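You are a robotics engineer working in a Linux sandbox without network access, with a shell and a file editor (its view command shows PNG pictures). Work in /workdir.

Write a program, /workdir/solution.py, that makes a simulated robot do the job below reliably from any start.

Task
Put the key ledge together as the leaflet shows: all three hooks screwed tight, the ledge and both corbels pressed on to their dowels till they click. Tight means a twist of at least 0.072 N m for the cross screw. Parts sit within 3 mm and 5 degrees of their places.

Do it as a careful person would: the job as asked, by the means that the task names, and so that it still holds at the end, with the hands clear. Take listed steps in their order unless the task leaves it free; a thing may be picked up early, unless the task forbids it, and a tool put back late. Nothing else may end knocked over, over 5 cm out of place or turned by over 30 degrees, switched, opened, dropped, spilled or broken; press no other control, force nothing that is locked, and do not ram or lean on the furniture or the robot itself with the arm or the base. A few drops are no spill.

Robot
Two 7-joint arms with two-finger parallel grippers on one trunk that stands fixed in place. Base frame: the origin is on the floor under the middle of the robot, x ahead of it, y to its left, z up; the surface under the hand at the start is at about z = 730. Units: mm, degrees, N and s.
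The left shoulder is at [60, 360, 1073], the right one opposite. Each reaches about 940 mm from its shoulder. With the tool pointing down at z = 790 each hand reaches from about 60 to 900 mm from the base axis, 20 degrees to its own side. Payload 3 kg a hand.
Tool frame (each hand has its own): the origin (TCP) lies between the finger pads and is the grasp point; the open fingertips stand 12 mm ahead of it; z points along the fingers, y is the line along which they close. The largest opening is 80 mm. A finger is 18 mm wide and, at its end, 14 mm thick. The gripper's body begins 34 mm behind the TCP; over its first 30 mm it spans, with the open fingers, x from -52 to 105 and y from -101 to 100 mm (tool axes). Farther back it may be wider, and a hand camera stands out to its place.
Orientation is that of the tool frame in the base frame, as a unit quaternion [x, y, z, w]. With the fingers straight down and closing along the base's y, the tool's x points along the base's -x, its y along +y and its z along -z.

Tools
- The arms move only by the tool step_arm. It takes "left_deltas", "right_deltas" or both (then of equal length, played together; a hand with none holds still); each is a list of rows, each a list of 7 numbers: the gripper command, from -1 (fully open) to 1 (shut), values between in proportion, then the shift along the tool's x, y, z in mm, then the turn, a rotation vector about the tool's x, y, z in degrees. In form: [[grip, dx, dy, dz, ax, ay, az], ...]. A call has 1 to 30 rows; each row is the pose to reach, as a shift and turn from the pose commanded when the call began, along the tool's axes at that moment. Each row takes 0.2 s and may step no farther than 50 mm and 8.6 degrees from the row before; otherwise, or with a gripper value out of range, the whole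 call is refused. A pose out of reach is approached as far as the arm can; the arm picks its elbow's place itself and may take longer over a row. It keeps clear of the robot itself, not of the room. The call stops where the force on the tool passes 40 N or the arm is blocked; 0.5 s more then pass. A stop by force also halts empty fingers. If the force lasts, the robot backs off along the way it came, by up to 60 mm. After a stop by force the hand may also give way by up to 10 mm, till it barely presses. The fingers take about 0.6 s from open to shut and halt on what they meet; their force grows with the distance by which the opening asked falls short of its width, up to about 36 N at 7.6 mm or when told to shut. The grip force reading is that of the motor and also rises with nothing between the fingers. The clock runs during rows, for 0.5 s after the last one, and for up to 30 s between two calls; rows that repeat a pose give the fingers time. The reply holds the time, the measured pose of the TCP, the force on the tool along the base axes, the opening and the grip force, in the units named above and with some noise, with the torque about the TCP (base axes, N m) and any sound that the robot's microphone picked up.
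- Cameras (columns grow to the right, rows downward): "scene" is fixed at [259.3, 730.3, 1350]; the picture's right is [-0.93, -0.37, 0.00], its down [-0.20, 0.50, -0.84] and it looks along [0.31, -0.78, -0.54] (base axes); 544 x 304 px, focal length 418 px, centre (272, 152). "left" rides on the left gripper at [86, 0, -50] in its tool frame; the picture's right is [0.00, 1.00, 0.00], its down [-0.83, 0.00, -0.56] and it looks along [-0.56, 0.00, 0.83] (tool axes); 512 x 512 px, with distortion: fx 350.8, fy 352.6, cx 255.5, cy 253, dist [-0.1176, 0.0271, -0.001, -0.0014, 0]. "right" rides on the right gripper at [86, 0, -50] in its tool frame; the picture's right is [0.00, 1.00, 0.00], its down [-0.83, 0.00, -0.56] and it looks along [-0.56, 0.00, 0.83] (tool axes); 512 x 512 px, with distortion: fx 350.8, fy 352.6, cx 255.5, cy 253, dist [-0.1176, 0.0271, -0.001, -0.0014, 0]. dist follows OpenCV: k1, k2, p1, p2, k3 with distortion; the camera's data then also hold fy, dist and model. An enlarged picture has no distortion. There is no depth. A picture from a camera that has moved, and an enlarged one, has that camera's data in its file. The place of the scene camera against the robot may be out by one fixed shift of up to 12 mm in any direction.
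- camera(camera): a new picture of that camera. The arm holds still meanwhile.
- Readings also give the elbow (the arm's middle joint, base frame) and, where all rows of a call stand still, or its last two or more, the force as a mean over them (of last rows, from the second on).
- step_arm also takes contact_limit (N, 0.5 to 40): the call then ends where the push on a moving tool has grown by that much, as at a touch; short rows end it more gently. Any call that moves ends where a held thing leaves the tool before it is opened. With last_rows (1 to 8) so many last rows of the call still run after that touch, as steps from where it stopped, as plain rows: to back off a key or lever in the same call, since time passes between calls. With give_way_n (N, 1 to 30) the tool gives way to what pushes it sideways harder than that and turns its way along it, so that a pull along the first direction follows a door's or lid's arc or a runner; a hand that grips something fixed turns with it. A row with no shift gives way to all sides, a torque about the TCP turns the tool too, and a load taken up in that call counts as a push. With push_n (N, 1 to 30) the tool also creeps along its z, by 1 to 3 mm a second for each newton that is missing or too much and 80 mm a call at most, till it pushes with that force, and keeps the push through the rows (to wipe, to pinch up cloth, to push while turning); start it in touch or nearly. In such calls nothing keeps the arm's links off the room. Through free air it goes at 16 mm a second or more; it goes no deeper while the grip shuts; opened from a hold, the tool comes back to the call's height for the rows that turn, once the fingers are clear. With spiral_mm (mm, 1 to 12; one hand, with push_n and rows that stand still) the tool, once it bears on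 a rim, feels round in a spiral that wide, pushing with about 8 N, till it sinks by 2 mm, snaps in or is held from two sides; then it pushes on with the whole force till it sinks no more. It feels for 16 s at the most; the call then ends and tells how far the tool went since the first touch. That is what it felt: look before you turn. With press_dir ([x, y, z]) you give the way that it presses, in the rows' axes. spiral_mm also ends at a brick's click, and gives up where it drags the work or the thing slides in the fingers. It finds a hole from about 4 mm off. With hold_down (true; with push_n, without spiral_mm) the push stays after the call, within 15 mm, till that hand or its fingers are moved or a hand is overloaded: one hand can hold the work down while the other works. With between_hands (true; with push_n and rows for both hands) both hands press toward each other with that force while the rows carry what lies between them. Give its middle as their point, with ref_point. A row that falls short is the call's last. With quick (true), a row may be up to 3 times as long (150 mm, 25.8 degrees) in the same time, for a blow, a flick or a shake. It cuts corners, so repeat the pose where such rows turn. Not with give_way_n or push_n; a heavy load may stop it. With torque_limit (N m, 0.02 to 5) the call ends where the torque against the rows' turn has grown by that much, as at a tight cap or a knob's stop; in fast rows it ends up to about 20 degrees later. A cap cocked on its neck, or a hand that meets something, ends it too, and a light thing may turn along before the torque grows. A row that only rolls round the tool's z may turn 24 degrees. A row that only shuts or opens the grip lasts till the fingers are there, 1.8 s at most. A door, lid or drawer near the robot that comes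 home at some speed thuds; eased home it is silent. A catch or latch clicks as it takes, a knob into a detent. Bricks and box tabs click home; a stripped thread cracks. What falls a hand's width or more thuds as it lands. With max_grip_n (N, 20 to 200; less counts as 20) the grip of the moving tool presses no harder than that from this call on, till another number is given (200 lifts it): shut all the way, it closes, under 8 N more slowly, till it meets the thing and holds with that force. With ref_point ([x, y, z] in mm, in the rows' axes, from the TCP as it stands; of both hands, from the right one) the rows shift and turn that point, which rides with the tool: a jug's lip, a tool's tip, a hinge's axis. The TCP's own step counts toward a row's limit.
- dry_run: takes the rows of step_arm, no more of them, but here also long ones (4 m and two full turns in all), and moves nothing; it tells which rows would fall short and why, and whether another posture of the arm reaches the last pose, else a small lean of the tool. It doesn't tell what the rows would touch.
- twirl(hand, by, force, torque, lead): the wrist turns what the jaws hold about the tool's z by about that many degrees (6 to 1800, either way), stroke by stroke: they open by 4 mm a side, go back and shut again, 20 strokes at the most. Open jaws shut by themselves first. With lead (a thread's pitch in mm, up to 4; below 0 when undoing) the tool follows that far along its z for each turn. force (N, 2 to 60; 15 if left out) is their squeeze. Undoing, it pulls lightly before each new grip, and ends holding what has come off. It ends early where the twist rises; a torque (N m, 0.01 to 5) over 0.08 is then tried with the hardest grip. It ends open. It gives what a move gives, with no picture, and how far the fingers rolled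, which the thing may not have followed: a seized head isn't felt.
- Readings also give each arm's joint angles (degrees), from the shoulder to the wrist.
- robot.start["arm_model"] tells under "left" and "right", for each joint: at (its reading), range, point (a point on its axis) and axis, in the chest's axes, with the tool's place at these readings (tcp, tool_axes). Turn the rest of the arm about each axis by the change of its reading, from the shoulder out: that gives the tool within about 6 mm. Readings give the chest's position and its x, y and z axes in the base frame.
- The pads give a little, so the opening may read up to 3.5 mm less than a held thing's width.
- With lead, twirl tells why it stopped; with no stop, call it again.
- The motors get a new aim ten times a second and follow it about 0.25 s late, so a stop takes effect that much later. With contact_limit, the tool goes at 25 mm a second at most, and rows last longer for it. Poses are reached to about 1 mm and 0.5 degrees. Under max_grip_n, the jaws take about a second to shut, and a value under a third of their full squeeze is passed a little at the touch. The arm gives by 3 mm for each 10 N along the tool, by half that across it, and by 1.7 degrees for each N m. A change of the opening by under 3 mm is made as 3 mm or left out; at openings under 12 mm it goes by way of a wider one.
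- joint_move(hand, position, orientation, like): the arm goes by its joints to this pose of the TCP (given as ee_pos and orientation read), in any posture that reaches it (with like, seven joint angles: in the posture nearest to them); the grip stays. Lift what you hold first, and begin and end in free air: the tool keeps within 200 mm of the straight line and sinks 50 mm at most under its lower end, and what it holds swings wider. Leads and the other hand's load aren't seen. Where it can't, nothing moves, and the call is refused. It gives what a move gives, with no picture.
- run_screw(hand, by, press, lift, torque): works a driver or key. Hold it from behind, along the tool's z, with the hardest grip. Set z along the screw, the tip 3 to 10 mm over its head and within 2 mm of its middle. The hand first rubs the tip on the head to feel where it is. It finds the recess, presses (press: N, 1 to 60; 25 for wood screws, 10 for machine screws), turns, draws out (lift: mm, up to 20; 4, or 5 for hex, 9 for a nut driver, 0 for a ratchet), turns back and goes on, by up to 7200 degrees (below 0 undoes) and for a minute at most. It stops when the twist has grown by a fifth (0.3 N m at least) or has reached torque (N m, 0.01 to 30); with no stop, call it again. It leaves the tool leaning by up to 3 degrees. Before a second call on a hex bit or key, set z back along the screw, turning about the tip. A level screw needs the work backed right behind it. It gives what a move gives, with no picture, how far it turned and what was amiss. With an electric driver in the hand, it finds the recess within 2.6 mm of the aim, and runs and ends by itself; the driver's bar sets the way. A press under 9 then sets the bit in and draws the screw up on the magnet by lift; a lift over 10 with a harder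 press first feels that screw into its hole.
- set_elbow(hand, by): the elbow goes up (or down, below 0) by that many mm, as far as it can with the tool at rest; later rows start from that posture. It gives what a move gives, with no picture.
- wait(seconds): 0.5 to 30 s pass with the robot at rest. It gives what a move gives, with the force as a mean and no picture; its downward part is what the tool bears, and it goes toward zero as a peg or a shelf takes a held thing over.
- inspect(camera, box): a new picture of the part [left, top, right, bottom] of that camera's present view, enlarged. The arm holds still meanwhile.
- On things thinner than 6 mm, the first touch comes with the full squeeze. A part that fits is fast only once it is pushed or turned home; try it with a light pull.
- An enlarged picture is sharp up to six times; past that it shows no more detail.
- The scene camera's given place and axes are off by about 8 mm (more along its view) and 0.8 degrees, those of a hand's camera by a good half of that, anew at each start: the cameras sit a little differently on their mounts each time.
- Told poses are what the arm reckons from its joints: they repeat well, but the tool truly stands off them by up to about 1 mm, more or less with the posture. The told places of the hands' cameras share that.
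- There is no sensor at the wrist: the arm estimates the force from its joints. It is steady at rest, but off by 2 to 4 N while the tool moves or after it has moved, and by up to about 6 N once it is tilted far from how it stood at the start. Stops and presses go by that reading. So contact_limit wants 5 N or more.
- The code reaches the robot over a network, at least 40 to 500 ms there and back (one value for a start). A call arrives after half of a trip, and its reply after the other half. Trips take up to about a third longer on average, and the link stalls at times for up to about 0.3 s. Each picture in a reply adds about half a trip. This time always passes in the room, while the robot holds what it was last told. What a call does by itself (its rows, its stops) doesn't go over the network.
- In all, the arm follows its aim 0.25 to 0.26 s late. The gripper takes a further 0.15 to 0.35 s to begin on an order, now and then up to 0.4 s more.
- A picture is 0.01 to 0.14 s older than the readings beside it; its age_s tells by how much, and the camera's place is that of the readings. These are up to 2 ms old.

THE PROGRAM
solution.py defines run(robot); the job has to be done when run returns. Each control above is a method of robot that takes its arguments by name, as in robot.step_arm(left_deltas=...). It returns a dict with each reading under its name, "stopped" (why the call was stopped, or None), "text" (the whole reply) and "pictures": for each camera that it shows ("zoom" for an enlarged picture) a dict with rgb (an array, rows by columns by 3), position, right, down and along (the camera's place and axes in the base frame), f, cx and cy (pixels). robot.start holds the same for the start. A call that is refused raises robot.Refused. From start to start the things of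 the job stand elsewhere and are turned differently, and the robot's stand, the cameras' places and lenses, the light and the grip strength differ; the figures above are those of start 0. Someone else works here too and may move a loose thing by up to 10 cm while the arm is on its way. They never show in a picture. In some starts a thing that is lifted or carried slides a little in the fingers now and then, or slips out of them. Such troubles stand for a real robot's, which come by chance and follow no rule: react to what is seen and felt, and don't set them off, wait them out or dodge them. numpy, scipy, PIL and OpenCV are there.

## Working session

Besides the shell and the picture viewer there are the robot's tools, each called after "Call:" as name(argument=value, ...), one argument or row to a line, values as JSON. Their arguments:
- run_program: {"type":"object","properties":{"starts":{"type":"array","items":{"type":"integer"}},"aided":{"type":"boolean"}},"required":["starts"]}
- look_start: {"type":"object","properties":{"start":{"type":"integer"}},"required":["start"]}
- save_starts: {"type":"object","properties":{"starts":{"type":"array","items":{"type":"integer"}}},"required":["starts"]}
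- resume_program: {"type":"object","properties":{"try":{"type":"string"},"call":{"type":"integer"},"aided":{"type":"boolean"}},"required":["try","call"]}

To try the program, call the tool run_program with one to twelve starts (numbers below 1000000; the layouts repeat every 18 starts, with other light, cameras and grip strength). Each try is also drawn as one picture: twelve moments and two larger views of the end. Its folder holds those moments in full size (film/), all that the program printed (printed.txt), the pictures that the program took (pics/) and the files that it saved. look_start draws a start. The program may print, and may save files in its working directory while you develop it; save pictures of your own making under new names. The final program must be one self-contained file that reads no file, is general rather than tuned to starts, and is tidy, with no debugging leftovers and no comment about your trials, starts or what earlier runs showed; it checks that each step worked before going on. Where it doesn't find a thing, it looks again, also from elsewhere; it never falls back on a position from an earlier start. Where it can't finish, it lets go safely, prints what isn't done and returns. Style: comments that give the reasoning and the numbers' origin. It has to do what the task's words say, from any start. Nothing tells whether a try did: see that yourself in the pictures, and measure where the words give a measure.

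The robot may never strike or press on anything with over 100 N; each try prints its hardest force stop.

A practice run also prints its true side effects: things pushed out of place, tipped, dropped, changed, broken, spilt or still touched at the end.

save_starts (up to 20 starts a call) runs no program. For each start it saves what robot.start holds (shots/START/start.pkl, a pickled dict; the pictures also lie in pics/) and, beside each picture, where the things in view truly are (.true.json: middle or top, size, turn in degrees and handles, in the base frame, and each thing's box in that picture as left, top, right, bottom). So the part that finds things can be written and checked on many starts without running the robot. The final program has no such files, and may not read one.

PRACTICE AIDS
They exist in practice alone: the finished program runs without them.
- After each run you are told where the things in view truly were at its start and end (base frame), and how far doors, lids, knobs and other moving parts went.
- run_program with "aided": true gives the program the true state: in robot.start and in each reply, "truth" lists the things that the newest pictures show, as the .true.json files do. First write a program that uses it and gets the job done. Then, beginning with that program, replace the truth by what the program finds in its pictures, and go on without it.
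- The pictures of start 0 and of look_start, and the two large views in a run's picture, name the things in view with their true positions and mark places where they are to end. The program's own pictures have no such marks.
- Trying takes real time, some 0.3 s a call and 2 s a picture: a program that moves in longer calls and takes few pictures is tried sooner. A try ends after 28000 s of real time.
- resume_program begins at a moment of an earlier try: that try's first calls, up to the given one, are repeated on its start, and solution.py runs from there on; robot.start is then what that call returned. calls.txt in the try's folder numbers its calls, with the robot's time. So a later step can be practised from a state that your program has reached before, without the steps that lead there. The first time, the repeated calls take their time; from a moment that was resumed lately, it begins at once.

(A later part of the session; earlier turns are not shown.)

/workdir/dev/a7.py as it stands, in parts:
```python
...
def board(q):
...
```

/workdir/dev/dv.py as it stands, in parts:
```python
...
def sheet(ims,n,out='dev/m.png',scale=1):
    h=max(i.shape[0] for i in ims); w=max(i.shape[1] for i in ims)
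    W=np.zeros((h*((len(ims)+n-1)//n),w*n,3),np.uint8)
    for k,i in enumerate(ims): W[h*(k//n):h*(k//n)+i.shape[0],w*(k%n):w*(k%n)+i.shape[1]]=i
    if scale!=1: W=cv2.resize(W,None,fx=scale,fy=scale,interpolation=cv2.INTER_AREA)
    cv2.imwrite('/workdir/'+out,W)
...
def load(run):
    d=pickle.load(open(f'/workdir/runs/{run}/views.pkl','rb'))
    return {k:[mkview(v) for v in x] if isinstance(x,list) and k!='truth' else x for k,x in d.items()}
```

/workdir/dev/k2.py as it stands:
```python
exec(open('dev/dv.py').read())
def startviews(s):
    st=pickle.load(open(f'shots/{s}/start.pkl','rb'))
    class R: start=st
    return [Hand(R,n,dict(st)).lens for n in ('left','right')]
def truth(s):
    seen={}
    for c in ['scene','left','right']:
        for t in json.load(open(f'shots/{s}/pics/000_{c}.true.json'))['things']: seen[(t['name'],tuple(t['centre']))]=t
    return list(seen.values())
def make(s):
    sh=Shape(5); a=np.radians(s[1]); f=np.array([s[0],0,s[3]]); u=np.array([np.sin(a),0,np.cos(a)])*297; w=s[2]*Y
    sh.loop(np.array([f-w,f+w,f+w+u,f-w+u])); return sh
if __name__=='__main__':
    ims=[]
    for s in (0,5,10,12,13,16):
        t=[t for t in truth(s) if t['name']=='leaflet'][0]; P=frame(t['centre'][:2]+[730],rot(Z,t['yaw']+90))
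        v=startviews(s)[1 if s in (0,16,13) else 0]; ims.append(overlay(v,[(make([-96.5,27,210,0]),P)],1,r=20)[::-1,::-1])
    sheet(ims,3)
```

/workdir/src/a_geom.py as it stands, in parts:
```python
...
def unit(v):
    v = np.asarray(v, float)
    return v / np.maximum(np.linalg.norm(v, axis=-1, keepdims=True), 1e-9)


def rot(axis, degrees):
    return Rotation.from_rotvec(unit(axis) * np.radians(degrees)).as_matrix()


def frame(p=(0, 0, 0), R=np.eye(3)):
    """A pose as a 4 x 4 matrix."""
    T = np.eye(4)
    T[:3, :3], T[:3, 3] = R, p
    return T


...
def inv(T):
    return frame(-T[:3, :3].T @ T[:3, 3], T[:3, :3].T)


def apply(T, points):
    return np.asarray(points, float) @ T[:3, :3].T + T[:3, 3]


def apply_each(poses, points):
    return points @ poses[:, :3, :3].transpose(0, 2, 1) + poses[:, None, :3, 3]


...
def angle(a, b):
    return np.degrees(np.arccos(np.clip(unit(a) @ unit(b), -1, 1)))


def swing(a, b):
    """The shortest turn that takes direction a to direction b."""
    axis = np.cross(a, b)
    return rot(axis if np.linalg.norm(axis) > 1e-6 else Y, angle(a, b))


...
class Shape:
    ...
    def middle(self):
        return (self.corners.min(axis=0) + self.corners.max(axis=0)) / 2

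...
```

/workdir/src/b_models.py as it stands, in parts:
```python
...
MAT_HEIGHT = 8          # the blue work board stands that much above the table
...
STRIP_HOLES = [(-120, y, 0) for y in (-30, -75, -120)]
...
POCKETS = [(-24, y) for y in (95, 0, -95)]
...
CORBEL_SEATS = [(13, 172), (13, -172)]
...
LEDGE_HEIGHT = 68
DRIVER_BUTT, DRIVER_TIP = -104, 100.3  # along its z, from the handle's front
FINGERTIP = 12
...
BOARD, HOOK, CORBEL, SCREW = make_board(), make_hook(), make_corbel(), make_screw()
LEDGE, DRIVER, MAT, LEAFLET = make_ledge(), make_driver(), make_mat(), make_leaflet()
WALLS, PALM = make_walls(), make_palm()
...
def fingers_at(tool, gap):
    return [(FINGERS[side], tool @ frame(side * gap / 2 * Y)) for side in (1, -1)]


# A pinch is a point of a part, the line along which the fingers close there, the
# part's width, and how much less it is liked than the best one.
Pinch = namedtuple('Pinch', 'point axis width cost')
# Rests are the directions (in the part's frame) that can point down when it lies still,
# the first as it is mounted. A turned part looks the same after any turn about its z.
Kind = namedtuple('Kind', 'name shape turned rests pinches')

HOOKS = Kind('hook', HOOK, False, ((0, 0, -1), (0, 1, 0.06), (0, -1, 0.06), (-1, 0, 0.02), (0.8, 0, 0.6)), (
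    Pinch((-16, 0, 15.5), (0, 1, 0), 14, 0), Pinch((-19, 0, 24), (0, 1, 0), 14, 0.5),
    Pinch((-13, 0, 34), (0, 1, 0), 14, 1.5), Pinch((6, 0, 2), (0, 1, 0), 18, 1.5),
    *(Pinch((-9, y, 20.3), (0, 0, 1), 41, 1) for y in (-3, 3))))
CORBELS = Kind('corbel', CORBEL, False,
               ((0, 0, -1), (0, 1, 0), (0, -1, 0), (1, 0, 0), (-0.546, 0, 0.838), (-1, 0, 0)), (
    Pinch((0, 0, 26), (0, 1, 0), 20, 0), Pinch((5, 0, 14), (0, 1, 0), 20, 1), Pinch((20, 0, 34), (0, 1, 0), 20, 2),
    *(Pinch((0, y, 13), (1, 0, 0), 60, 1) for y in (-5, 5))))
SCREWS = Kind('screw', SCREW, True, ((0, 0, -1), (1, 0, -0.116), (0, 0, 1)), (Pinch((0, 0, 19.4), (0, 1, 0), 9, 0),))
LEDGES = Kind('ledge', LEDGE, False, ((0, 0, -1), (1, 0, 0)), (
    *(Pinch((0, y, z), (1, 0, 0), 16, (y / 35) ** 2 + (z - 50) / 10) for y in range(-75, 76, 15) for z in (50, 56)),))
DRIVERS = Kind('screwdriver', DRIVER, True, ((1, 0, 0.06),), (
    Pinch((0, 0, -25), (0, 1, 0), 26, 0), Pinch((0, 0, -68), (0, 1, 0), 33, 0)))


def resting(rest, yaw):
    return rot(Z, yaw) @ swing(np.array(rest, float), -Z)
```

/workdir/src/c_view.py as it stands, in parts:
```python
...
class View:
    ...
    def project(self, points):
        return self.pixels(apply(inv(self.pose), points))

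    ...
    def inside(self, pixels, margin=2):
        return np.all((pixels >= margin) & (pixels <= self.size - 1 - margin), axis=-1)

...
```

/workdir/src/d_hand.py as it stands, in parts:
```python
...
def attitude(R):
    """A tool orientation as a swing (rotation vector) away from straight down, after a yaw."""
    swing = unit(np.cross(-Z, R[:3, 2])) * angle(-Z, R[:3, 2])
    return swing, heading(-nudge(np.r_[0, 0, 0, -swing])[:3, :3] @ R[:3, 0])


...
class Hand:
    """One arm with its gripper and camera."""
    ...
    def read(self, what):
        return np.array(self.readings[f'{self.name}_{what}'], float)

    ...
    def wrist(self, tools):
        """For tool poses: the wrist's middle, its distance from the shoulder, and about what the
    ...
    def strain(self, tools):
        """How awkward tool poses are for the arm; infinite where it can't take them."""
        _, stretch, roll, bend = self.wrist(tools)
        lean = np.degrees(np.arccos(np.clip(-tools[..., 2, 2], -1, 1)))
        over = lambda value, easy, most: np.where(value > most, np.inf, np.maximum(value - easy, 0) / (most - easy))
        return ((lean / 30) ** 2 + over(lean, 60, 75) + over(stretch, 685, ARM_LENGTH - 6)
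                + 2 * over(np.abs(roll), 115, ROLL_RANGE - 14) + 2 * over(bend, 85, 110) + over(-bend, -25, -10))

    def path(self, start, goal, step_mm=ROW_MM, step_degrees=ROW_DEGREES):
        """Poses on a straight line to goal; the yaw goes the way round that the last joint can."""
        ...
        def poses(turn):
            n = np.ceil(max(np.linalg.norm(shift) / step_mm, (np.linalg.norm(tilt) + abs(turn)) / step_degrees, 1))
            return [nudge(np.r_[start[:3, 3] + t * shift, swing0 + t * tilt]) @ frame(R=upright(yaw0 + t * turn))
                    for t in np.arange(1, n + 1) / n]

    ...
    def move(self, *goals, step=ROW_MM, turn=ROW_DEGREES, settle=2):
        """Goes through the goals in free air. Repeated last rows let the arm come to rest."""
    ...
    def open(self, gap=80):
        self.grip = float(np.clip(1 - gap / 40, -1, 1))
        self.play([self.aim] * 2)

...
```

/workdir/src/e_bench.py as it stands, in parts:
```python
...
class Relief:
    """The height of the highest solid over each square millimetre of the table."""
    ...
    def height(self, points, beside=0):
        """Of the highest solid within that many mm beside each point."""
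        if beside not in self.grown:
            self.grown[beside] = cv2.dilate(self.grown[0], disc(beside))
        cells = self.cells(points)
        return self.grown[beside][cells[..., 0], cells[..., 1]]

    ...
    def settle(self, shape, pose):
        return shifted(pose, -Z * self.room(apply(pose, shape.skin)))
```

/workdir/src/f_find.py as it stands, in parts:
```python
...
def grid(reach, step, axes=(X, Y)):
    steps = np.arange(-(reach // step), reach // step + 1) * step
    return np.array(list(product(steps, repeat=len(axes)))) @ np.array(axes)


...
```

View /workdir/start0/pics/000_scene.png

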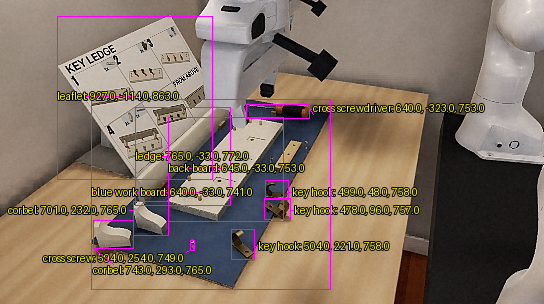

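```bash
cd /workdir; grep -h -A1 "run_screw" runs/01[0-9]*/log.txt | cut -c1-420 | tail -24; grep -h -E "seen|in hand|local board|hook at|gap|down" runs/01[3-7]*/log.txt | cut -c1-170 | sort -u | head -40; cat shots/0/pics/000_left.true.json | head -c 900
```

```text
--
  [125 run_screw t=306.6] stops so far: 1, the hardest at 40 N | stopped: the force on the tool passed its limit at 40 N (the readings are from after the stop); the commanded pose is now the measured one | turned: 817.0
[633.6  60.  929.8] (array([ 2.24, -1.53,  0.  ]), np.float64(55.949459840575265)) [-0.4 -0.3  2.5] [-0.01 -0.05 -0.13] 306.6
--
  [123 run_screw t=257.8] turned: 786.0
[632.3  62.4 936.9] (array([ 1.43,  1.24, -0.  ]), np.float64(131.9469868426416)) [-1.3 -0.8 -2. ] [-0.03 -0.09 -0.14] 257.8
--
  [125 run_screw t=306.6] stops so far: 1, the hardest at 40 N | stopped: the force on the tool passed its limit at 40 N (the readings are from after the stop); the commanded pose is now the measured one | turned: 817.0
[633.6  60.  929.8] (array([ 2.24, -1.53,  0.  ]), np.float64(55.949459840575265)) [-0.4 -0.3  2.5] [-0.01 -0.05 -0.13] 306.6
--
  [137 run_screw t=397.8] turned: 0.0 | stopped: the bit has found no recess
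0.15 [642.   65.1 944.4] (array([-4.05, -0.67,  0.  ]), np.float64(-89.4323182227848)) [-0.3 -1.4 -0.3] [ 0.13 -0.06 -0.04] 63.0 124.49812412261963
--
  [149 run_screw t=437.5] turned: 57.0 | stopped: the bit has left its recess
0.15 [637.1  63.  943.4] (array([-2.82,  2.76,  0.  ]), np.float64(-140.22966977228913)) [ 0.  -1.2  0.3] [ 0.08  0.05 -0.1 ] 26.100000000000023 65.01317811012268
--
  [156 run_screw t=461.2] turned: 42.0 | stopped: the bit has left its recess
0.15 [641.2  59.  943.1] (array([-3.97, -1.73,  0.  ]), np.float64(-68.87527598649864)) [-0.4 -0.8  0.6] [-0.08 -0.02  0.02] 17.30000000000001 32.19842171669006
--
  [167 run_screw t=493.4] turned: 53.0 | stopped: the bit has left its recess
0.3 [641.4  58.1 944.1] (array([-4.29, -1.42,  0.  ]), np.float64(-71.9956963548523)) [-1.3 -1.5  1.7] [ 0.11 -0.09 -0.04] 19.19999999999999 36.652814626693726
--
  [176 run_screw t=519.9] turned: 36.0 | stopped: the bit has left its recess
0.5 [646.   58.4 945.5] (array([-3.94, -3.29,  0.  ]), np.float64(-41.51491825848054)) [-1.4 -2.6  0.5] [ 0.06  0.04 -0.06] 15.899999999999977 31.56765651702881
 gap 13.6 [-0.6 -1.4  0.3] 36.0
 gap 8.0 [-1.6 -0.9 -0.1] 36.0
 hook seen [-0.14 -0.31  0.38] 0.81
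 in hand [ 0.91  0.59 -0.6 ] [ 1.3  -1.38  0.  ] 0.88
 in hand [-0.4   0.28  0.31] [ 0.02 -0.49  0.18] 1.0
 local board [643.95 -33.67 738.16] [-0.   -0.    0.12] 0.95
 local board [644.67 -33.9  738.23] [ 0.01 -0.01  0.11] 0.85
 seen [ 0.69 -0.94 -0.13] [0.17 0.11 0.01] 1.0
 seen [-0.07 -1.13  0.39] [ 0.01 -0.01  0.  ] 0.97
0 gap 7.8 T [ 0.11  0.04 -0.13] [-0.08  0.01 -0.23] [ 1.2 -0.5 -0.9] ([([634.0, 61.0, 756.0], 49.0, 0)], [([622.0, 61.0, 774.0], -90.0, 0)], [([645.0, -34.0, 753.0], -90.
0 twirl gap 15.0 [-0.1   0.09 19.94] [633.9  60.  770.7] ([([634.0, 60.0, 755.0], -70.0, 0)], [([622.0, 61.0, 774.0], -90.0, 0)], [([645.0, -35.0, 753.0], -90.0, 0)]) 148
1 gap 8.0 T [-0.11 -0.03  0.01] [ 0.    0.   -0.06] [ 0.4 -0.8 -0.1] ([([634.0, 61.0, 756.0], 10.0, 0)], [([621.0, 61.0, 774.0], -90.0, 0)], [([645.0, -34.0, 753.0], -90.
1 twirl gap 15.2 [ 0.13 -0.14 19.94] [634.   59.9 771.2] ([([634.0, 60.0, 755.0], -110.0, 0)], [([622.0, 61.0, 774.0], -90.0, 0)], [([645.0, -35.0, 753.0], -90.0, 0)]) 15
2 gap 7.9 T [-0.1   0.06 -0.08] [ 0.06 -0.16 -0.12] [-0.2 -0.2 -1.1] ([([634.0, 61.0, 755.0], -31.0, 0)], [([621.0, 61.0, 774.0], -90.0, 0)], [([645.0, -34.0, 753.0], -90
2 twirl gap 15.0 [-0.1   0.21 20.05] [633.6  60.5 770.8] ([([634.0, 61.0, 755.0], -150.0, 0)], [([621.0, 62.0, 774.0], -90.0, 0)], [([645.0, -34.0, 753.0], -90.0, 0)]) 16
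air gap 0.0 27.3 Tz [ 0.06 -0.11  0.05 -0.14 -0.07] -0.08 [([632.0, 61.0, 751.0], 72.0, 0)] [([648.0, -34.0, 753.0], -87.0, 0)]
air gap 0.0 27.6 Tz [-0.18  0.11 -0.13  0.03 -0.09] -0.1 [([632.0, 61.0, 751.0], 72.0, 0)] [([648.0, -34.0, 753.0], -87.0, 0)]
gap 26.2
gap 31.3
gap 33.2 [-2.9  2.3  3. ] [ 0.5 -4.2 -6. ]
grip 20 gap 7.7 18.9 Tz [-0.28 -0.08 -0.11  0.06  0.02] -0.03 [([632.0, 61.0, 751.0], 78.0, 0)] [([648.0, -34.0, 753.0], -87.0, 0)]
grip 200 gap 7.4 36.2 Tz [-0.08  0.01  0.01 -0.13 -0.05] -0.09 [([632.0, 61.0, 751.0], 75.0, 0)] [([648.0, -33.0, 753.0], -87.0, 0)]
grip 200 gap 7.7 35.2 Tz [ 0.03 -0.19 -0.12 -0.15  0.04] 0.04 [([632.0, 61.0, 751.0], 74.0, 0)] [([648.0, -33.0, 753.0], -87.0, 0)]
grip 28 gap 7.4 28.7 Tz [-0.05 -0.23 -0.12 -0.12 -0.17] -0.17 [([632.0, 61.0, 751.0], 77.0, 0)] [([648.0, -34.0, 753.0], -87.0, 0)]
hook at [-0.79  0.31 -0.48] [-0.14 -0.11  0.21] 0.99 [([477.0, 96.0, 757.0], -98.0, 20), ([621.0, 62.0, 774.0], -90.0, 0), ([499.0, 48.0, 758.0], 105.0, 0)]
hook at [1.44 0.65 0.89] [-0.11 -3.21  0.73] 1.0 [([478.0, 96.0, 757.0], -98.0, 20), ([622.0, 62.0, 776.0], -89.0, 4), ([499.0, 48.0, 758.0], 105.0, 0)]
hook at [1.47 0.48 1.13] [-0.22 -3.2   0.68] 1.0 [([478.0, 96.0, 757.0], -98.0, 20), ([622.0, 62.0, 776.0], -89.0, 4), ([499.0, 48.0, 758.0], 105.0, 0)]
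hook down True [0.87 0.5  2.46] [ 0.  -0.9  0.8]
in hand [ -1.17   0.19 180.88] [  0.68   1.18 179.3 ] [0.01 0.01 1.  ] 0.8048780487804879
screw down True [  0.16  -0.26 -12.73] [-1.7 -1.9  1.5] 77
{"time_s": 0.0, "things": [{"name": "key hook", "centre": [478.0, 96.0, 757.0], "size": [18.0, 48.0, 40.0], "yaw": -98.0, "tilt": 20, "foot_top_z": [730.0, 784.0], "box": [95, 114, 125, 163]}, {"name": "key hook", "centre": [504.0, 221.0, 758.0], "size": [18.0, 48.0, 40.0], "yaw": 64.0, "tilt": 0, "foot_top_z": [738.0, 778.0], "box": [214, 133, 246, 186]}, {"name": "key hook", "centre": [499.0, 48.0, 758.0], "size": [18.0, 48.0, 40.0], "yaw": 105.0, "tilt": 0, "foot_top_z": [738.0, 778.0], "box": [58, 131, 96, 183]}, {"name": "cross screw", "centre": [594.0, 254.0, 749.0], "size": [9.0, 9.0, 22.0], "yaw": -179.0, "tilt": 0, "foot_top_z": [738.0, 760.0], "box": [255, 225, 263, 238]}, {"name": "ledge", "centre": [765.0, -33.0, 772.0], "size": [420.0, 16.0, 68.0], "yaw": -90.0, "tilt": 0, "foot_top_z": [738.0, 806.0], "box": [-19, 315, 208, 361]}, {"name": "cross screw", "centre": [554.0, -
```

```bash
cd /workdir; cat > dev/l2.py <<'E'
exec(open('dev/k2.py').read().split("def make")[0])
for s in range(18):
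    T=truth(s); b=[t for t in T if t['name']=='back board'][0]['centre']
    print(s,b[:2],' '.join(f"{t['name'].split()[-1][:3]}({t['centre'][0]-b[0]:.0f},{t['centre'][1]-b[1]:.0f},{t['centre'][2]-738:.0f})y{t['yaw']:.0f}"+(f"t{t['tilt']:.0f}" if t['tilt'] else '') for t in T if t['name'].split()[-1] in('hook','screw','corbel','leaflet')))
E
timeout 60 python3 dev/l2.py
```

```text
0 [645.0, -33.0] hoo(-167,129,19)y-98t20 hoo(-141,254,20)y64 hoo(-146,81,20)y105 scr(-51,287,11)y-179 scr(-91,-29,11)y174 cor(56,265,27)y-90 cor(98,326,27)y-65 scr(-151,-128,11)y-174 lea(282,-81,125)y-92
1 [695.0, 67.0] hoo(-85,313,20)y-38 hoo(-146,162,20)y-75 hoo(-162,-58,20)y111 scr(-97,18,11)y-13 scr(-168,231,3)y-136 cor(85,323,27)y-23 cor(-14,326,27)y36 scr(-146,-168,11)y-8 lea(270,-20,125)y-89
2 [645.0, 17.0] hoo(-96,300,20)y172 hoo(47,345,20)y-158t21 hoo(-170,46,18)y-41t18 scr(-150,190,11)y96 scr(-117,58,11)y-141 cor(56,265,27)y-90 cor(-28,351,25)y-139t14 scr(-151,-193,11)y9
3 [695.0, 67.0] hoo(-120,185,20)y-86 hoo(-177,-12,17)y80t12 hoo(-166,129,20)y-82t22 scr(-140,54,11)y-105 scr(-94,24,11)y81 cor(-44,327,27)y-76 cor(-125,305,27)y18 scr(-169,42,3)y18
4 [645.0, 17.0] hoo(-87,329,20)y32 hoo(-120,125,20)y-93 hoo(-106,4,20)y-107 scr(-148,-62,11)y-51 scr(-120,-75,11)y-90 cor(6,319,27)y68 cor(-149,220,27)y-67 scr(-153,-165,11)y-127
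5 [645.0, -83.0] hoo(12,365,12)y-53 hoo(-120,125,20)y-93 hoo(-167,29,20)y60 scr(-94,310,11)y128 scr(-113,31,11)y36 cor(105,345,27)y-8t16 cor(20,316,27)y86 scr(-155,-92,11)y-53 lea(279,15,125)y-91
6 [645.0, -133.0] hoo(-164,80,20)y98 hoo(124,278,20)y129 hoo(-164,-67,20)y108 scr(-135,-174,11)y-97 cor(-27,288,27)y-104 cor(60,369,2)y-64t90 scr(-122,16,11)y70
7 [645.0, -133.0] hoo(-130,242,20)y163 hoo(-86,308,20)y-124 hoo(39,371,12)y47 scr(-125,10,11)y89 scr(-155,-12,11)y60 cor(140,275,27)y79 cor(110,337,27)y128 scr(-169,-152,3)y-123
8 [645.0, -33.0] hoo(-138,127,20)y54 hoo(-91,-44,20)y171 hoo(-157,57,20)y146 scr(-147,8,11)y-54 scr(-95,31,11)y36 cor(191,246,2)y142t90 cor(49,317,27)y108 scr(-168,-141,3)y116
9 [745.0, -83.0] hoo(-41,311,20)y-70 hoo(-142,50,20)y-88 hoo(-139,299,20)y131 scr(-127,92,11)y-37 scr(-131,-187,11)y113 cor(105,301,27)y177 cor(-15,368,19)y128 scr(-102,12,11)y-40
10 [645.0, -133.0] hoo(-145,178,20)y-30 hoo(-120,125,20)y-93 hoo(-143,251,20)y70 scr(-163,128,3)y18 cor(-93,320,27)y36 cor(131,264,27)y-36 scr(-167,96,3)y-50 lea(281,57,125)y-87
11 [695.0, -83.0] hoo(-142,244,20)y107 hoo(-144,-179,20)y-168 hoo(-167,-104,20)y92 scr(-152,14,11)y-17 scr(-158,-48,11)y-75 cor(11,356,24)y-43t12 cor(-58,331,27)y-165 scr(-133,153,11)y61
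12 [645.0, -133.0] hoo(-148,151,20)y86 hoo(-132,239,20)y-165 hoo(125,295,20)y5 scr(-164,111,3)y128 scr(-120,60,11)y-73 cor(26,324,27)y-62 cor(-63,307,27)y-32 scr(-121,29,11)y137 lea(274,20,125)y-87
13 [645.0, -33.0] hoo(-129,249,20)y-99 hoo(-120,125,20)y-93 hoo(-120,65,20)y-88 cor(62,376,2)y-15t90 cor(-39,339,27)y169 lea(278,-18,125)y-93
14 [695.0, 17.0] hoo(-164,27,20)y-79t22 hoo(-92,299,20)y-50 hoo(-204,176,0)y-15t93 scr(-94,25,11)y-73 scr(-135,168,11)y75 cor(5,329,27)y113 cor(83,334,27)y-48 scr(-170,-190,3)y-100
15 [695.0, 17.0] hoo(98,348,19)y-145t18 hoo(-176,-135,17)y119t12 hoo(-165,5,20)y104 scr(-127,86,11)y-49 scr(-95,31,11)y-111 cor(-171,258,25)y127t13 cor(-71,325,27)y77 scr(-142,148,11)y43
16 [645.0, -83.0] hoo(-171,-37,18)y143t17 hoo(103,372,12)y-73 hoo(-155,-201,20)y124 scr(-165,-97,3)y-178 scr(-145,-162,11)y-170 cor(56,305,27)y-74 cor(-118,319,27)y-47 scr(-121,26,11)y-138 lea(290,-85,125)y-90
17 [695.0, 17.0] hoo(-201,106,0)y176t93 hoo(-101,52,20)y87 hoo(125,258,20)y-23 scr(-159,-182,11)y-1 scr(-157,-81,11)y-11 cor(-9,311,27)y-89 cor(-156,266,27)y142 scr(-83,-18,11)y-43
```

```bash
cd /workdir; python3 - <<'E'
import re
s=open('src/b_models.py').read()
a=s.index("# A pinch is a point")
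s=s[:a]+'''# A pinch is a point of a part, the line along which the fingers close there, the
# part's width, and how much less it is liked than the best one.
Pinch = namedtuple('Pinch', 'point axis width cost')
# Rests are the directions (in the part's frame) that can point down when it lies still,
# the first as it is mounted. A turned part looks the same after any turn about its z.
Kind = namedtuple('Kind', 'name shape turned rests pinches')

HOOKS = Kind('hook', HOOK, False, ((0, 0, -1), (0, 1, 0.06), (0, -1, 0.06), (-1, 0, 0.02), (0.8, 0, 0.6)), (
    Pinch((-16, 0, 15.5), (0, 1, 0), 14, 0), Pinch((-19, 0, 24), (0, 1, 0), 14, 0.5),
    Pinch((-13, 0, 34), (0, 1, 0), 14, 1.5), *(Pinch((-9, y, 20.3), (0, 0, 1), 41, 1) for y in (-3, 3))))
CORBELS = Kind('corbel', CORBEL, False,
               ((0, 0, -1), (0, 1, 0), (0, -1, 0), (1, 0, 0), (-0.546, 0, 0.838), (-1, 0, 0)), (
    Pinch((2, 0, 23), (0, 1, 0), 20, 0), Pinch((-14, 0, 18), (0, 1, 0), 20, 2), Pinch((18, 0, 30), (0, 1, 0), 20, 2),
    *(Pinch((0, y, 12), (1, 0, 0), 60, 1) for y in (-5, 5))))
SCREWS = Kind('screw', SCREW, True, ((0, 0, -1), (1, 0, -0.116), (0, 0, 1)), (Pinch((0, 0, 19.4), (0, 1, 0), 9, 0),))
LEDGES = Kind('ledge', LEDGE, False, ((0, 0, -1), (1, 0, 0)), (
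    *(Pinch((0, y, 52), (1, 0, 0), 16, (y / 25) ** 2) for y in range(-75, 76, 15)),))
DRIVERS = Kind('screwdriver', DRIVER, True, ((1, 0, 0.06),), (Pinch((0, 0, DRIVER_BALANCE), (0, 1, 0), 31, 0),))


def resting(rest, yaw):
    return rot(Z, yaw) @ swing(np.array(rest, float), -Z)


def spun(pose, y):
    """The pose turned about its own z till its y is as near to that direction as can be."""
    z = pose[:3, 2]
    x = unit(np.cross(y, z))
    return frame(pose[:3, 3], np.array([x, np.cross(z, x), z]).T)
'''
s=s.replace("DRIVER_BUTT, DRIVER_TIP = -104, 100.3  # along its z, from the handle's front","DRIVER_BUTT, DRIVER_BALANCE, DRIVER_TIP = -104, -38, 100.3  # along its z, from the handle's front")
open('src/b_models.py','w').write(s)
E
cat > src/g_plan.py <<'E'


# ------------------------------------------------------------------- planning

SPARE = 6       # mm between each open finger and the part
RELAY_COST = 5  # of setting a part down and taking it anew, in the units of Hand.strain
# Where on the pad (tool x and z) a pinch may lie, and how much less that is liked than its middle.
PAD_SPOTS = ((0, 2, 0), (0, 5, 0.3), (0, 8, 0.8), (-6, 9, 2.5), (6, 9, 2.5))
WRIST_BALL = 62 * unit([p for p in product((-1, 0, 1), repeat=3) if any(p)])

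Grasps = namedtuple('Grasps', 'tools widths costs')
Leg = namedtuple('Leg', 'hand grasp width source target last')


@cache
def grasps_of(kind):
    """The tool poses (in the part's frame) from which the hand can pinch a kind of part."""
    skin = kind.shape.skin[::1 + len(kind.shape.skin) // 500]
    found = []
    for pinch, flip, turn, (aside, depth, cost) in product(
            kind.pinches, (0,) if kind.turned else (0, 180), range(0, 360, 5 if kind.turned else 10), PAD_SPOTS):
        R = swing(Y, np.array(pinch.axis, float)) @ rot(Y, turn) @ rot(Z, flip)
        tool = frame(pinch.point - R @ (aside, 0, depth), R)
        local = apply(inv(tool), skin)
        if (all(shape.distance(local - pose[:3, 3]).min() > 0 for shape, pose in fingers_at(frame(), pinch.width + 2))
                and PALM.distance(local).min() > 3):
            found.append((tool, pinch.width, pinch.cost + cost))
    return Grasps(*map(np.array, zip(*found)))


def finger_points(*gaps):
    return np.vstack([apply(pose, shape.skin) for gap in gaps for shape, pose in fingers_at(frame(), gap)])


def crowding(tools, width, relief):
    """How near to other things the hand comes at these poses; infinite where it would touch them."""
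    fingers = apply_each(tools, finger_points(width, width + 2 * SPARE))
    cost = np.where(relief.room(fingers, 1) > 0.5, 0.0, np.inf)
    free = cost == 0
    fingers, palm = fingers[free], apply_each(tools[free], PALM_POINTS)
    cost[free] = (np.where(relief.room(palm, 4) > 2, 0, np.inf) + np.clip(2 - relief.room(palm, 9) / 6, 0, 2)
                  + 2 * (relief.room(fingers, 4) < 0.5) + np.clip(1 - relief.room(fingers, 1) / 2.5, 0, 1))
    return cost


PALM_POINTS = PALM.skin[(PALM.skin[:, 2] > -110) | (np.arange(len(PALM.skin)) % 4 == 0)]


def twins(kind, pose):
    """The poses in which a part is the same to the hand as in this one."""
    if not kind.turned:
        return [pose]
    standing = abs(pose[2, 2]) > 0.8
    level = spun(pose, Y if standing else np.cross(pose[:3, 2], Z))
    return [level @ frame(R=rot(Z, turn)) for turn in range(0, 360, 15 if standing else 180)]


class Station:
    """A place of a part, with what each grasp costs each hand there and the best of its poses for that."""

    def __init__(self, kind, poses, hands, relief, fuss=lambda tools: 0):
        grasps = grasps_of(kind)
        self.poses = np.array(poses)
        tools = self.poses[:, None] @ grasps.tools
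        costs = np.full((len(hands),) + tools.shape[:2], np.inf)
        down = tools[..., 2, 2] < 0
        costs[:, down] = [hand.strain(tools[down]) + fuss(tools[down]) for hand in hands]
        for width in set(grasps.widths):
            chosen = (costs.min(axis=0) < np.inf) & (grasps.widths == width)
            costs[:, chosen] += crowding(tools[chosen], width, relief)
        for cost, hand in zip(costs, hands):
            wrists = hand.wrist(tools[cost < np.inf])[0]
            cost[cost < np.inf] += np.where(relief.room(wrists[:, None] + WRIST_BALL, 9) > 10, 0, np.inf)
        self.costs, self.choice = costs.min(axis=1), costs.argmin(axis=1)

    def pose(self, h, g):
        return self.poses[self.choice[h, g]]


def relays(kind, spots, hands, relief):
    """Stations at which a part can be set down to take it anew, in any of its steady rests."""
    for spot, rest in product(spots, kind.rests[:{HOOKS: 4, CORBELS: 4, SCREWS: 2}.get(kind, 1)]):
        for yaw in [0] if kind.turned and abs(rest[2]) == 1 else range(0, 360, 30):
            R = resting(rest, yaw)
            pose = relief.settle(kind.shape, frame(spot - R @ kind.shape.middle, R))
            yield Station(kind, twins(kind, pose), hands, relief)


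def legs(kind, start, goal, hands, stops):
    """First legs of the ways from start to goal, the best first. stops() gives the
    relays, which are worked out only if there is no easy direct way."""
    grasps = grasps_of(kind)
    stations, onward = [goal], goal.costs[None]
    if (start.costs + grasps.costs + goal.costs).min() > RELAY_COST + 3:
        stations += stops()
        costs = np.array([station.costs for station in stations])
        rest = np.r_[0, np.full(len(stations) - 1, np.inf)]  # of the way on from each station
        for _ in range(3):
            best = (costs + rest[:, None, None]).min(axis=0)
            rest[1:] = RELAY_COST + (costs[1:] + grasps.costs + best).min(axis=(1, 2))
        onward = costs + rest[:, None, None]
    totals = start.costs + grasps.costs + onward.min(axis=0)
    for h, g in zip(*np.unravel_index(np.argsort(totals, axis=None), totals.shape)):
        if totals[h, g] == np.inf:
            return
        station = stations[onward[:, h, g].argmin()]
        DEBUG('leg', totals[h, g], start.costs[h, g], grasps.costs[g], station.costs[h, g])
        yield Leg(hands[h], grasps.tools[g], grasps.widths[g], start.pose(h, g), station.pose(h, g), station is goal)
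E
cat >> src/e_bench.py <<'E'


class Part:
    """A thing that the robot can move. It lies at a pose, rides in a hand or sits on the back board."""

    def __init__(self, kind, pose=None):
        self.kind, self.shape = kind, kind.shape
        self.pose = pose    # where it was last seen
        self.lost = pose is None
        self.seat = None    # its pose on the back board


class Bench:
    """What is known of the things on the table."""

    def __init__(self, mat, board):
        self.mat, self.board = mat, board
        self.leaflet = None
        self.parts = []
        self.reliefs = {}

    def place_of(self, part):
        return part.pose if part.seat is None else self.board @ part.seat

    def flat(self):
        return [(MAT, self.mat), (BOARD, self.board)]

    def tall(self, *without):
        return [(part.shape, self.place_of(part)) for part in self.parts if not part.lost and part not in without]

    def solids(self, *without):
        return self.flat() + self.tall(*without) + [(LEAFLET, self.leaflet)]

    def relief_of(self, solids):
        key = np.round([pose for _, pose in solids], 3).tobytes()
        if key not in self.reliefs:
            self.reliefs = {key: Relief(self.mat[2, 3] - MAT_HEIGHT, solids, apply(self.mat, STRIP_HOLES))}
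        return self.reliefs[key]

    def ground(self):
        return self.relief_of(self.flat())

    def relief(self, *without):
        return self.relief_of(self.solids(*without) + [(WALLS, self.mat)])

    def free_spots(self, part):
        """Up to three level places in front of the back board with room for the part and the fingers."""
        relief = self.relief(part)
        radius = part.shape.size / 2 + 4
        around = grid(radius + 40, 4)
        distance = np.linalg.norm(around, axis=1)
        spots = apply(self.mat, [(x, y, 0) for x in (-105, -120, -215, -290) for y in range(-225, 226, 15)])
        heights = relief.height(spots[:, None] + around, 1) - relief.height(spots)[:, None]
        level = np.abs(heights[:, distance < (radius if part.kind is not SCREWS else 6)]).max(axis=1) < 1
        level &= relief.height(spots) < self.mat[2, 3] + 10
        room = np.where(heights > 1, distance, radius + 40).min(axis=1) + 2 * (relief.height(spots) - self.mat[2, 3])
        chosen = []
        for n in np.argsort(0.1 * np.abs(spots[:, 1]) - room):
            if level[n] and len(chosen) < 3 and all(np.linalg.norm(spots[n] - other) > 70 for other in chosen):
                chosen.append(spots[n])
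        return chosen
E
cat > dev/p1.py <<'E'
# offline plan test from the truth
exec(open('dev/k2.py').read().split("def make")[0])
import time
last=[None]
def DEBUG(*a): last[0]=a
def tpose(t,kind):
    R=rot(Z,t['yaw']+90)
    if t['tilt']>80: R=resting(kind.rests[1],t['yaw']+90)
    return frame(np.array(t['centre'])-R@kind.shape.middle,R)
def seats(kind):
    if kind is HOOKS: return [frame((x,y,16)) for x,y in POCKETS]
    if kind is SCREWS: return [frame((x+13,y,20-13)) for x,y in POCKETS]
    if kind is CORBELS: return [frame((x,y,19)) for x,y in CORBEL_SEATS]
    return [frame((52,0,19))]
t0=time.process_time()
for k in (HOOKS,SCREWS,CORBELS,LEDGES,DRIVERS): print(k.name,len(grasps_of(k).tools),round(time.process_time()-t0,1))
for s in map(int,sys.argv[1:]):
    st=pickle.load(open(f'shots/{s}/start.pkl','rb'))
    class Rb: start=st
    hands=[Hand(Rb,n,dict(st)) for n in ('left','right')]
    T=truth(s)
    if os.path.exists(f'runs/022_start{s}/views.pkl'): T=pickle.load(open(f'runs/022_start{s}/views.pkl','rb'))['truth']
    get=lambda n:[t for t in T if t['name'].split()[-1]==n]
    B=frame([t for t in T if t['name']=='back board'][0]['centre'][:2]+[738]); b=Bench(B,B)
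    l=get('leaflet'); b.leaflet=frame(l[0]['centre'][:2]+[730],rot(Z,l[0]['yaw']+90))@frame((-96.5,0,0)) if l else B@frame((180,0,-8))
    for k in (HOOKS,SCREWS,CORBELS): b.parts+=[Part(k,tpose(t,k)) for t in get(k.name)]
    b.parts+=[Part(LEDGES,B@frame((120,0,0))),Part(DRIVERS,B@frame((-4,-290,12),resting(DRIVERS.rests[0],0)))]
    out=f'{s} {B[:2,3]}'; t0=time.process_time()
    for k in (HOOKS,SCREWS,CORBELS,LEDGES):
        for p,seat in zip(sorted([p for p in b.parts if p.kind is k],key=lambda p:-p.pose[1,3]),seats(k)):
            out+=f'\n  {k.name[0]}'
            for n in range(4):
                r=b.relief(p); tw=twins(k,p.pose)
                if k is LEDGES: tw+=[p.pose@frame((-8,0,0),rot(Y,-a))@frame((8,0,0)) for a in (5,10)]
                start=Station(k,tw,hands,r); goal=Station(k,twins(k,B@seat),hands,r,lambda t:(np.degrees(np.arccos(np.clip(-t[...,2,2],-1,1)))/25)**2)
                leg=next(legs(k,start,goal,hands,lambda:list(relays(k,b.free_spots(p),hands,r))),None)
                if not leg: out+=f' NONE {start.costs.min(axis=1)} {goal.costs.min(axis=1)}'; break
                a,c=leg.source@leg.grasp,leg.target@leg.grasp
                out+=f' {leg.hand.name[0]} {np.array(last[0][1:]).round(1)} lean {angle(a[:3,2],-Z):.0f}/{angle(c[:3,2],-Z):.0f} yaw {attitude(a)[1]:.0f}/{attitude(c)[1]:.0f} at{leg.grasp[:3,3].round()}'
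                p.pose=leg.target
                if leg.last: break
                out+=f' via {(leg.target[:3,3]-B[:3,3]).round()}'
            p.seat=seat
    print(out,round(time.process_time()-t0,1))
E
timeout 500 python3 dev/p1.py 0 6 9 10 14
```

```text
hook 1482 0.6
screw 360 0.8
corbel 1358 1.5
ledge 608 3.1
screwdriver 147 3.3
0 [645. -33.]
  h l [0. 0. 0. 0.] lean 0/0 yaw -26/-180 at[-16.   0.  18.]
  h l [0.2 0.  0.  0.2] lean 0/0 yaw -8/0 at[-16.   0.  18.]
  h l [0.2 0.  0.  0.2] lean 0/0 yaw 15/-180 at[-16.   0.  18.]
  s l [0.8 0.  0.8 0. ] lean 0/0 yaw 0/0 at[-0.  0. 27.]
  s r [0.8 0.  0.8 0. ] lean 0/0 yaw 0/0 at[-0.  0. 27.]
  s r [0.8 0.  0.8 0. ] lean 0/0 yaw 0/0 at[-0.  0. 27.]
  c l [0. 0. 0. 0.] lean 0/0 yaw 25/0 at[ 2.  0. 25.]
  c l [6.7 0.4 0.8 0.4] lean 20/20 yaw 0/-150 at[ 5.  0. 31.] via [-290.   30.   -8.] r [0. 0. 0. 0.] lean 0/0 yaw -150/0 at[ 2.  0. 25.]
  l r [0. 0. 0. 0.] lean 5/0 yaw 90/90 at[-0.  0. 54.] 5.7
6 [ 645. -133.]
  h l [0. 0. 0. 0.] lean 0/0 yaw -141/0 at[-16.   0.  18.]
  h l [0.2 0.  0.  0.2] lean 0/0 yaw -172/0 at[-16.   0.  18.]
  h r [0.9 0.  0.5 0.4] lean 0/0 yaw 18/-180 at[-19.   0.  26.]
  s r [0.8 0.  0.8 0. ] lean 0/0 yaw 0/0 at[-0.  0. 27.]
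  s l [0.8 0.  0.8 0. ] lean 0/0 yaw -150/0 at[-0.  0. 27.]
  s r [0.8 0.  0.8 0. ] lean 0/0 yaw 0/0 at[-0.  0. 27.]
  c l [16.8  3.4  3.5  4.9] lean 30/60 yaw -64/180 at[  0. -10.  22.] via [-120.  135.    0.] l [0. 0. 0. 0.] lean 0/0 yaw -90/0 at[ 2.  0. 25.]
  c r [0. 0. 0. 0.] lean 0/0 yaw -14/0 at[ 2.  0. 25.]
  l r [0. 0. 0. 0.] lean 0/0 yaw 90/90 at[-0.  0. 54.] 5.7
9 [745. -83.]
  h l [0. 0. 0. 0.] lean 0/0 yaw -160/-180 at[-16.   0.  18.]
  h l [0.7 0.1 0.3 0.3] lean 10/10 yaw 41/-180 at[-17.   0.  20.]
  h r [0.2 0.  0.  0.2] lean 0/0 yaw 2/0 at[-16.   0.  18.]
  s l [0.8 0.  0.8 0. ] lean 0/0 yaw 0/0 at[-0.  0. 27.]
  s r [0.8 0.  0.8 0. ] lean 0/0 yaw 0/0 at[-0.  0. 27.]
  s r [0.8 0.  0.8 0. ] lean 0/0 yaw 0/0 at[-0.  0. 27.]
  c l [0. 0. 0. 0.] lean 0/0 yaw -142/0 at[ 2.  0. 25.]
  c l [9.2 1.4 1.8 1. ] lean 30/30 yaw 177/-90 at[ 0. -9. 19.] via [-290.   90.   -8.] r [0. 0. 0. 0.] lean 0/0 yaw 0/0 at[ 2.  0. 25.]
  l r [2.2 1.2 0.7 0.3] lean 14/10 yaw 91/90 at[  0. -16.  57.] 5.2
10 [ 645. -133.]
  h r [1.2 0.2 0.8 0.3] lean 10/10 yaw -20/-180 at[-20.   0.  29.]
  h l [0.3 0.  0.3 0. ] lean 0/0 yaw -120/-180 at[-16.   0.  20.]
  h r [0.2 0.  0.  0.2] lean 0/0 yaw -3/0 at[-16.   0.  18.]
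  s r [0.8 0.  0.8 0. ] lean 0/0 yaw 30/0 at[-0.  0. 27.]
  s r [0.8 0.  0.8 0. ] lean 0/0 yaw 0/0 at[-0.  0. 27.]
  s NONE [inf inf] [1.69 0.  ]
  c l [0. 0. 0. 0.] lean 0/0 yaw -54/-180 at[ 2.  0. 25.]
  c l [9.1 1.2 1.8 1.1] lean 30/30 yaw -36/-90 at[-0.  9. 19.] via [-290.  135.   -8.] r [0. 0. 0. 0.] lean 0/0 yaw 0/0 at[ 2.  0. 25.]
  l r [0. 0. 0. 0.] lean 0/0 yaw 90/90 at[-0.  0. 54.] 6.8
14 [695.  17.]
  h l [0. 0. 0. 0.] lean 0/0 yaw 40/0 at[-16.   0.  18.]
  h l [36.4  0.1  1.8  0.7] lean 11/11 yaw -105/-30 at[-10. -11.  20.] via [-110.  123.    9.] l [28.8  6.   3.5  1. ] lean 60/30 yaw 148/-150 at[ -4. -13.  20.] via [-300.  -72.   16.] r [13.3  1.8  2.3  4. ] lean 31/60 yaw 120/-150 at[-6.  0. 38.] via [-290.  -15.   -8.] l [0.2 0.  0.  0.2] lean 0/0 yaw -150/0 at[-16.   0.  18.]
  h r [0.2 0.  0.  0.2] lean 0/0 yaw 11/0 at[-16.   0.  18.]
  s l [0.8 0.  0.8 0. ] lean 0/0 yaw 0/0 at[-0.  0. 27.]
  s r [0.8 0.  0.8 0. ] lean 0/0 yaw 0/0 at[-0.  0. 27.]
  s r [0.8 0.  0.8 0. ] lean 0/0 yaw 0/0 at[-0.  0. 27.]
  c l [0. 0. 0. 0.] lean 0/0 yaw 42/0 at[ 2.  0. 25.]
  c l [2.  0.4 0.  1.6] lean 20/20 yaw 23/-180 at[ 1.  0. 25.]
  l l [0.8 0.6 0.  0.3] lean 14/10 yaw -91/-90 at[-0.  0. 54.] 11.9
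```

```bash
cd /workdir; cat > dev/t7.py <<'E'
exec(open('dev/dv.py').read())
d=load('022_start10')
for t in d['truth']:
    if 'screw' in t['name'] or 'blue' in t['name']: print(t)
t=[t for t in d['truth'] if t['name']=='cross screw' and t['tilt']>5][0]
ims=[]
for v in d['left']+d['right']:
    u=v.project(np.array(t['centre']))
    if v.inside(u,30): 
        u=u.astype(int); ims.append(cv2.resize(v.rgb[u[1]-30:u[1]+30,u[0]-30:u[0]+30,::-1],None,fx=5,fy=5,interpolation=cv2.INTER_CUBIC))
sheet(ims[:6],3)
E
timeout 100 python3 dev/t7.py
```

```text
{'name': 'cross screw', 'centre': [482.0, -5.0, 741.0], 'size': [9.0, 9.0, 22.0], 'yaw': 18.0, 'tilt': 0, 'foot_top_z': [730.0, 752.0]}
{'name': 'cross screw', 'centre': [473.0, -152.0, 733.0], 'size': [9.0, 9.0, 22.0], 'yaw': -64.0, 'tilt': 82, 'foot_top_z': [726.0, 740.0]}
{'name': 'cross screw', 'centre': [478.0, -37.0, 741.0], 'size': [9.0, 9.0, 22.0], 'yaw': -50.0, 'tilt': 0, 'foot_top_z': [730.0, 752.0]}
{'name': 'blue work board', 'centre': [640.0, -133.0, 741.0], 'size': [680.0, 310.0, 22.0], 'yaw': -90.0, 'tilt': 0, 'foot_top_z': [730.0, 752.0]}
{'name': 'cross screwdriver', 'centre': [640.0, -423.0, 753.0], 'size': [204.0, 34.0, 31.0], 'yaw': 0.0, 'tilt': 0, 'foot_top_z': [738.0, 769.0], 'handles': [[584.0, -423.0, 753.0]]}
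```

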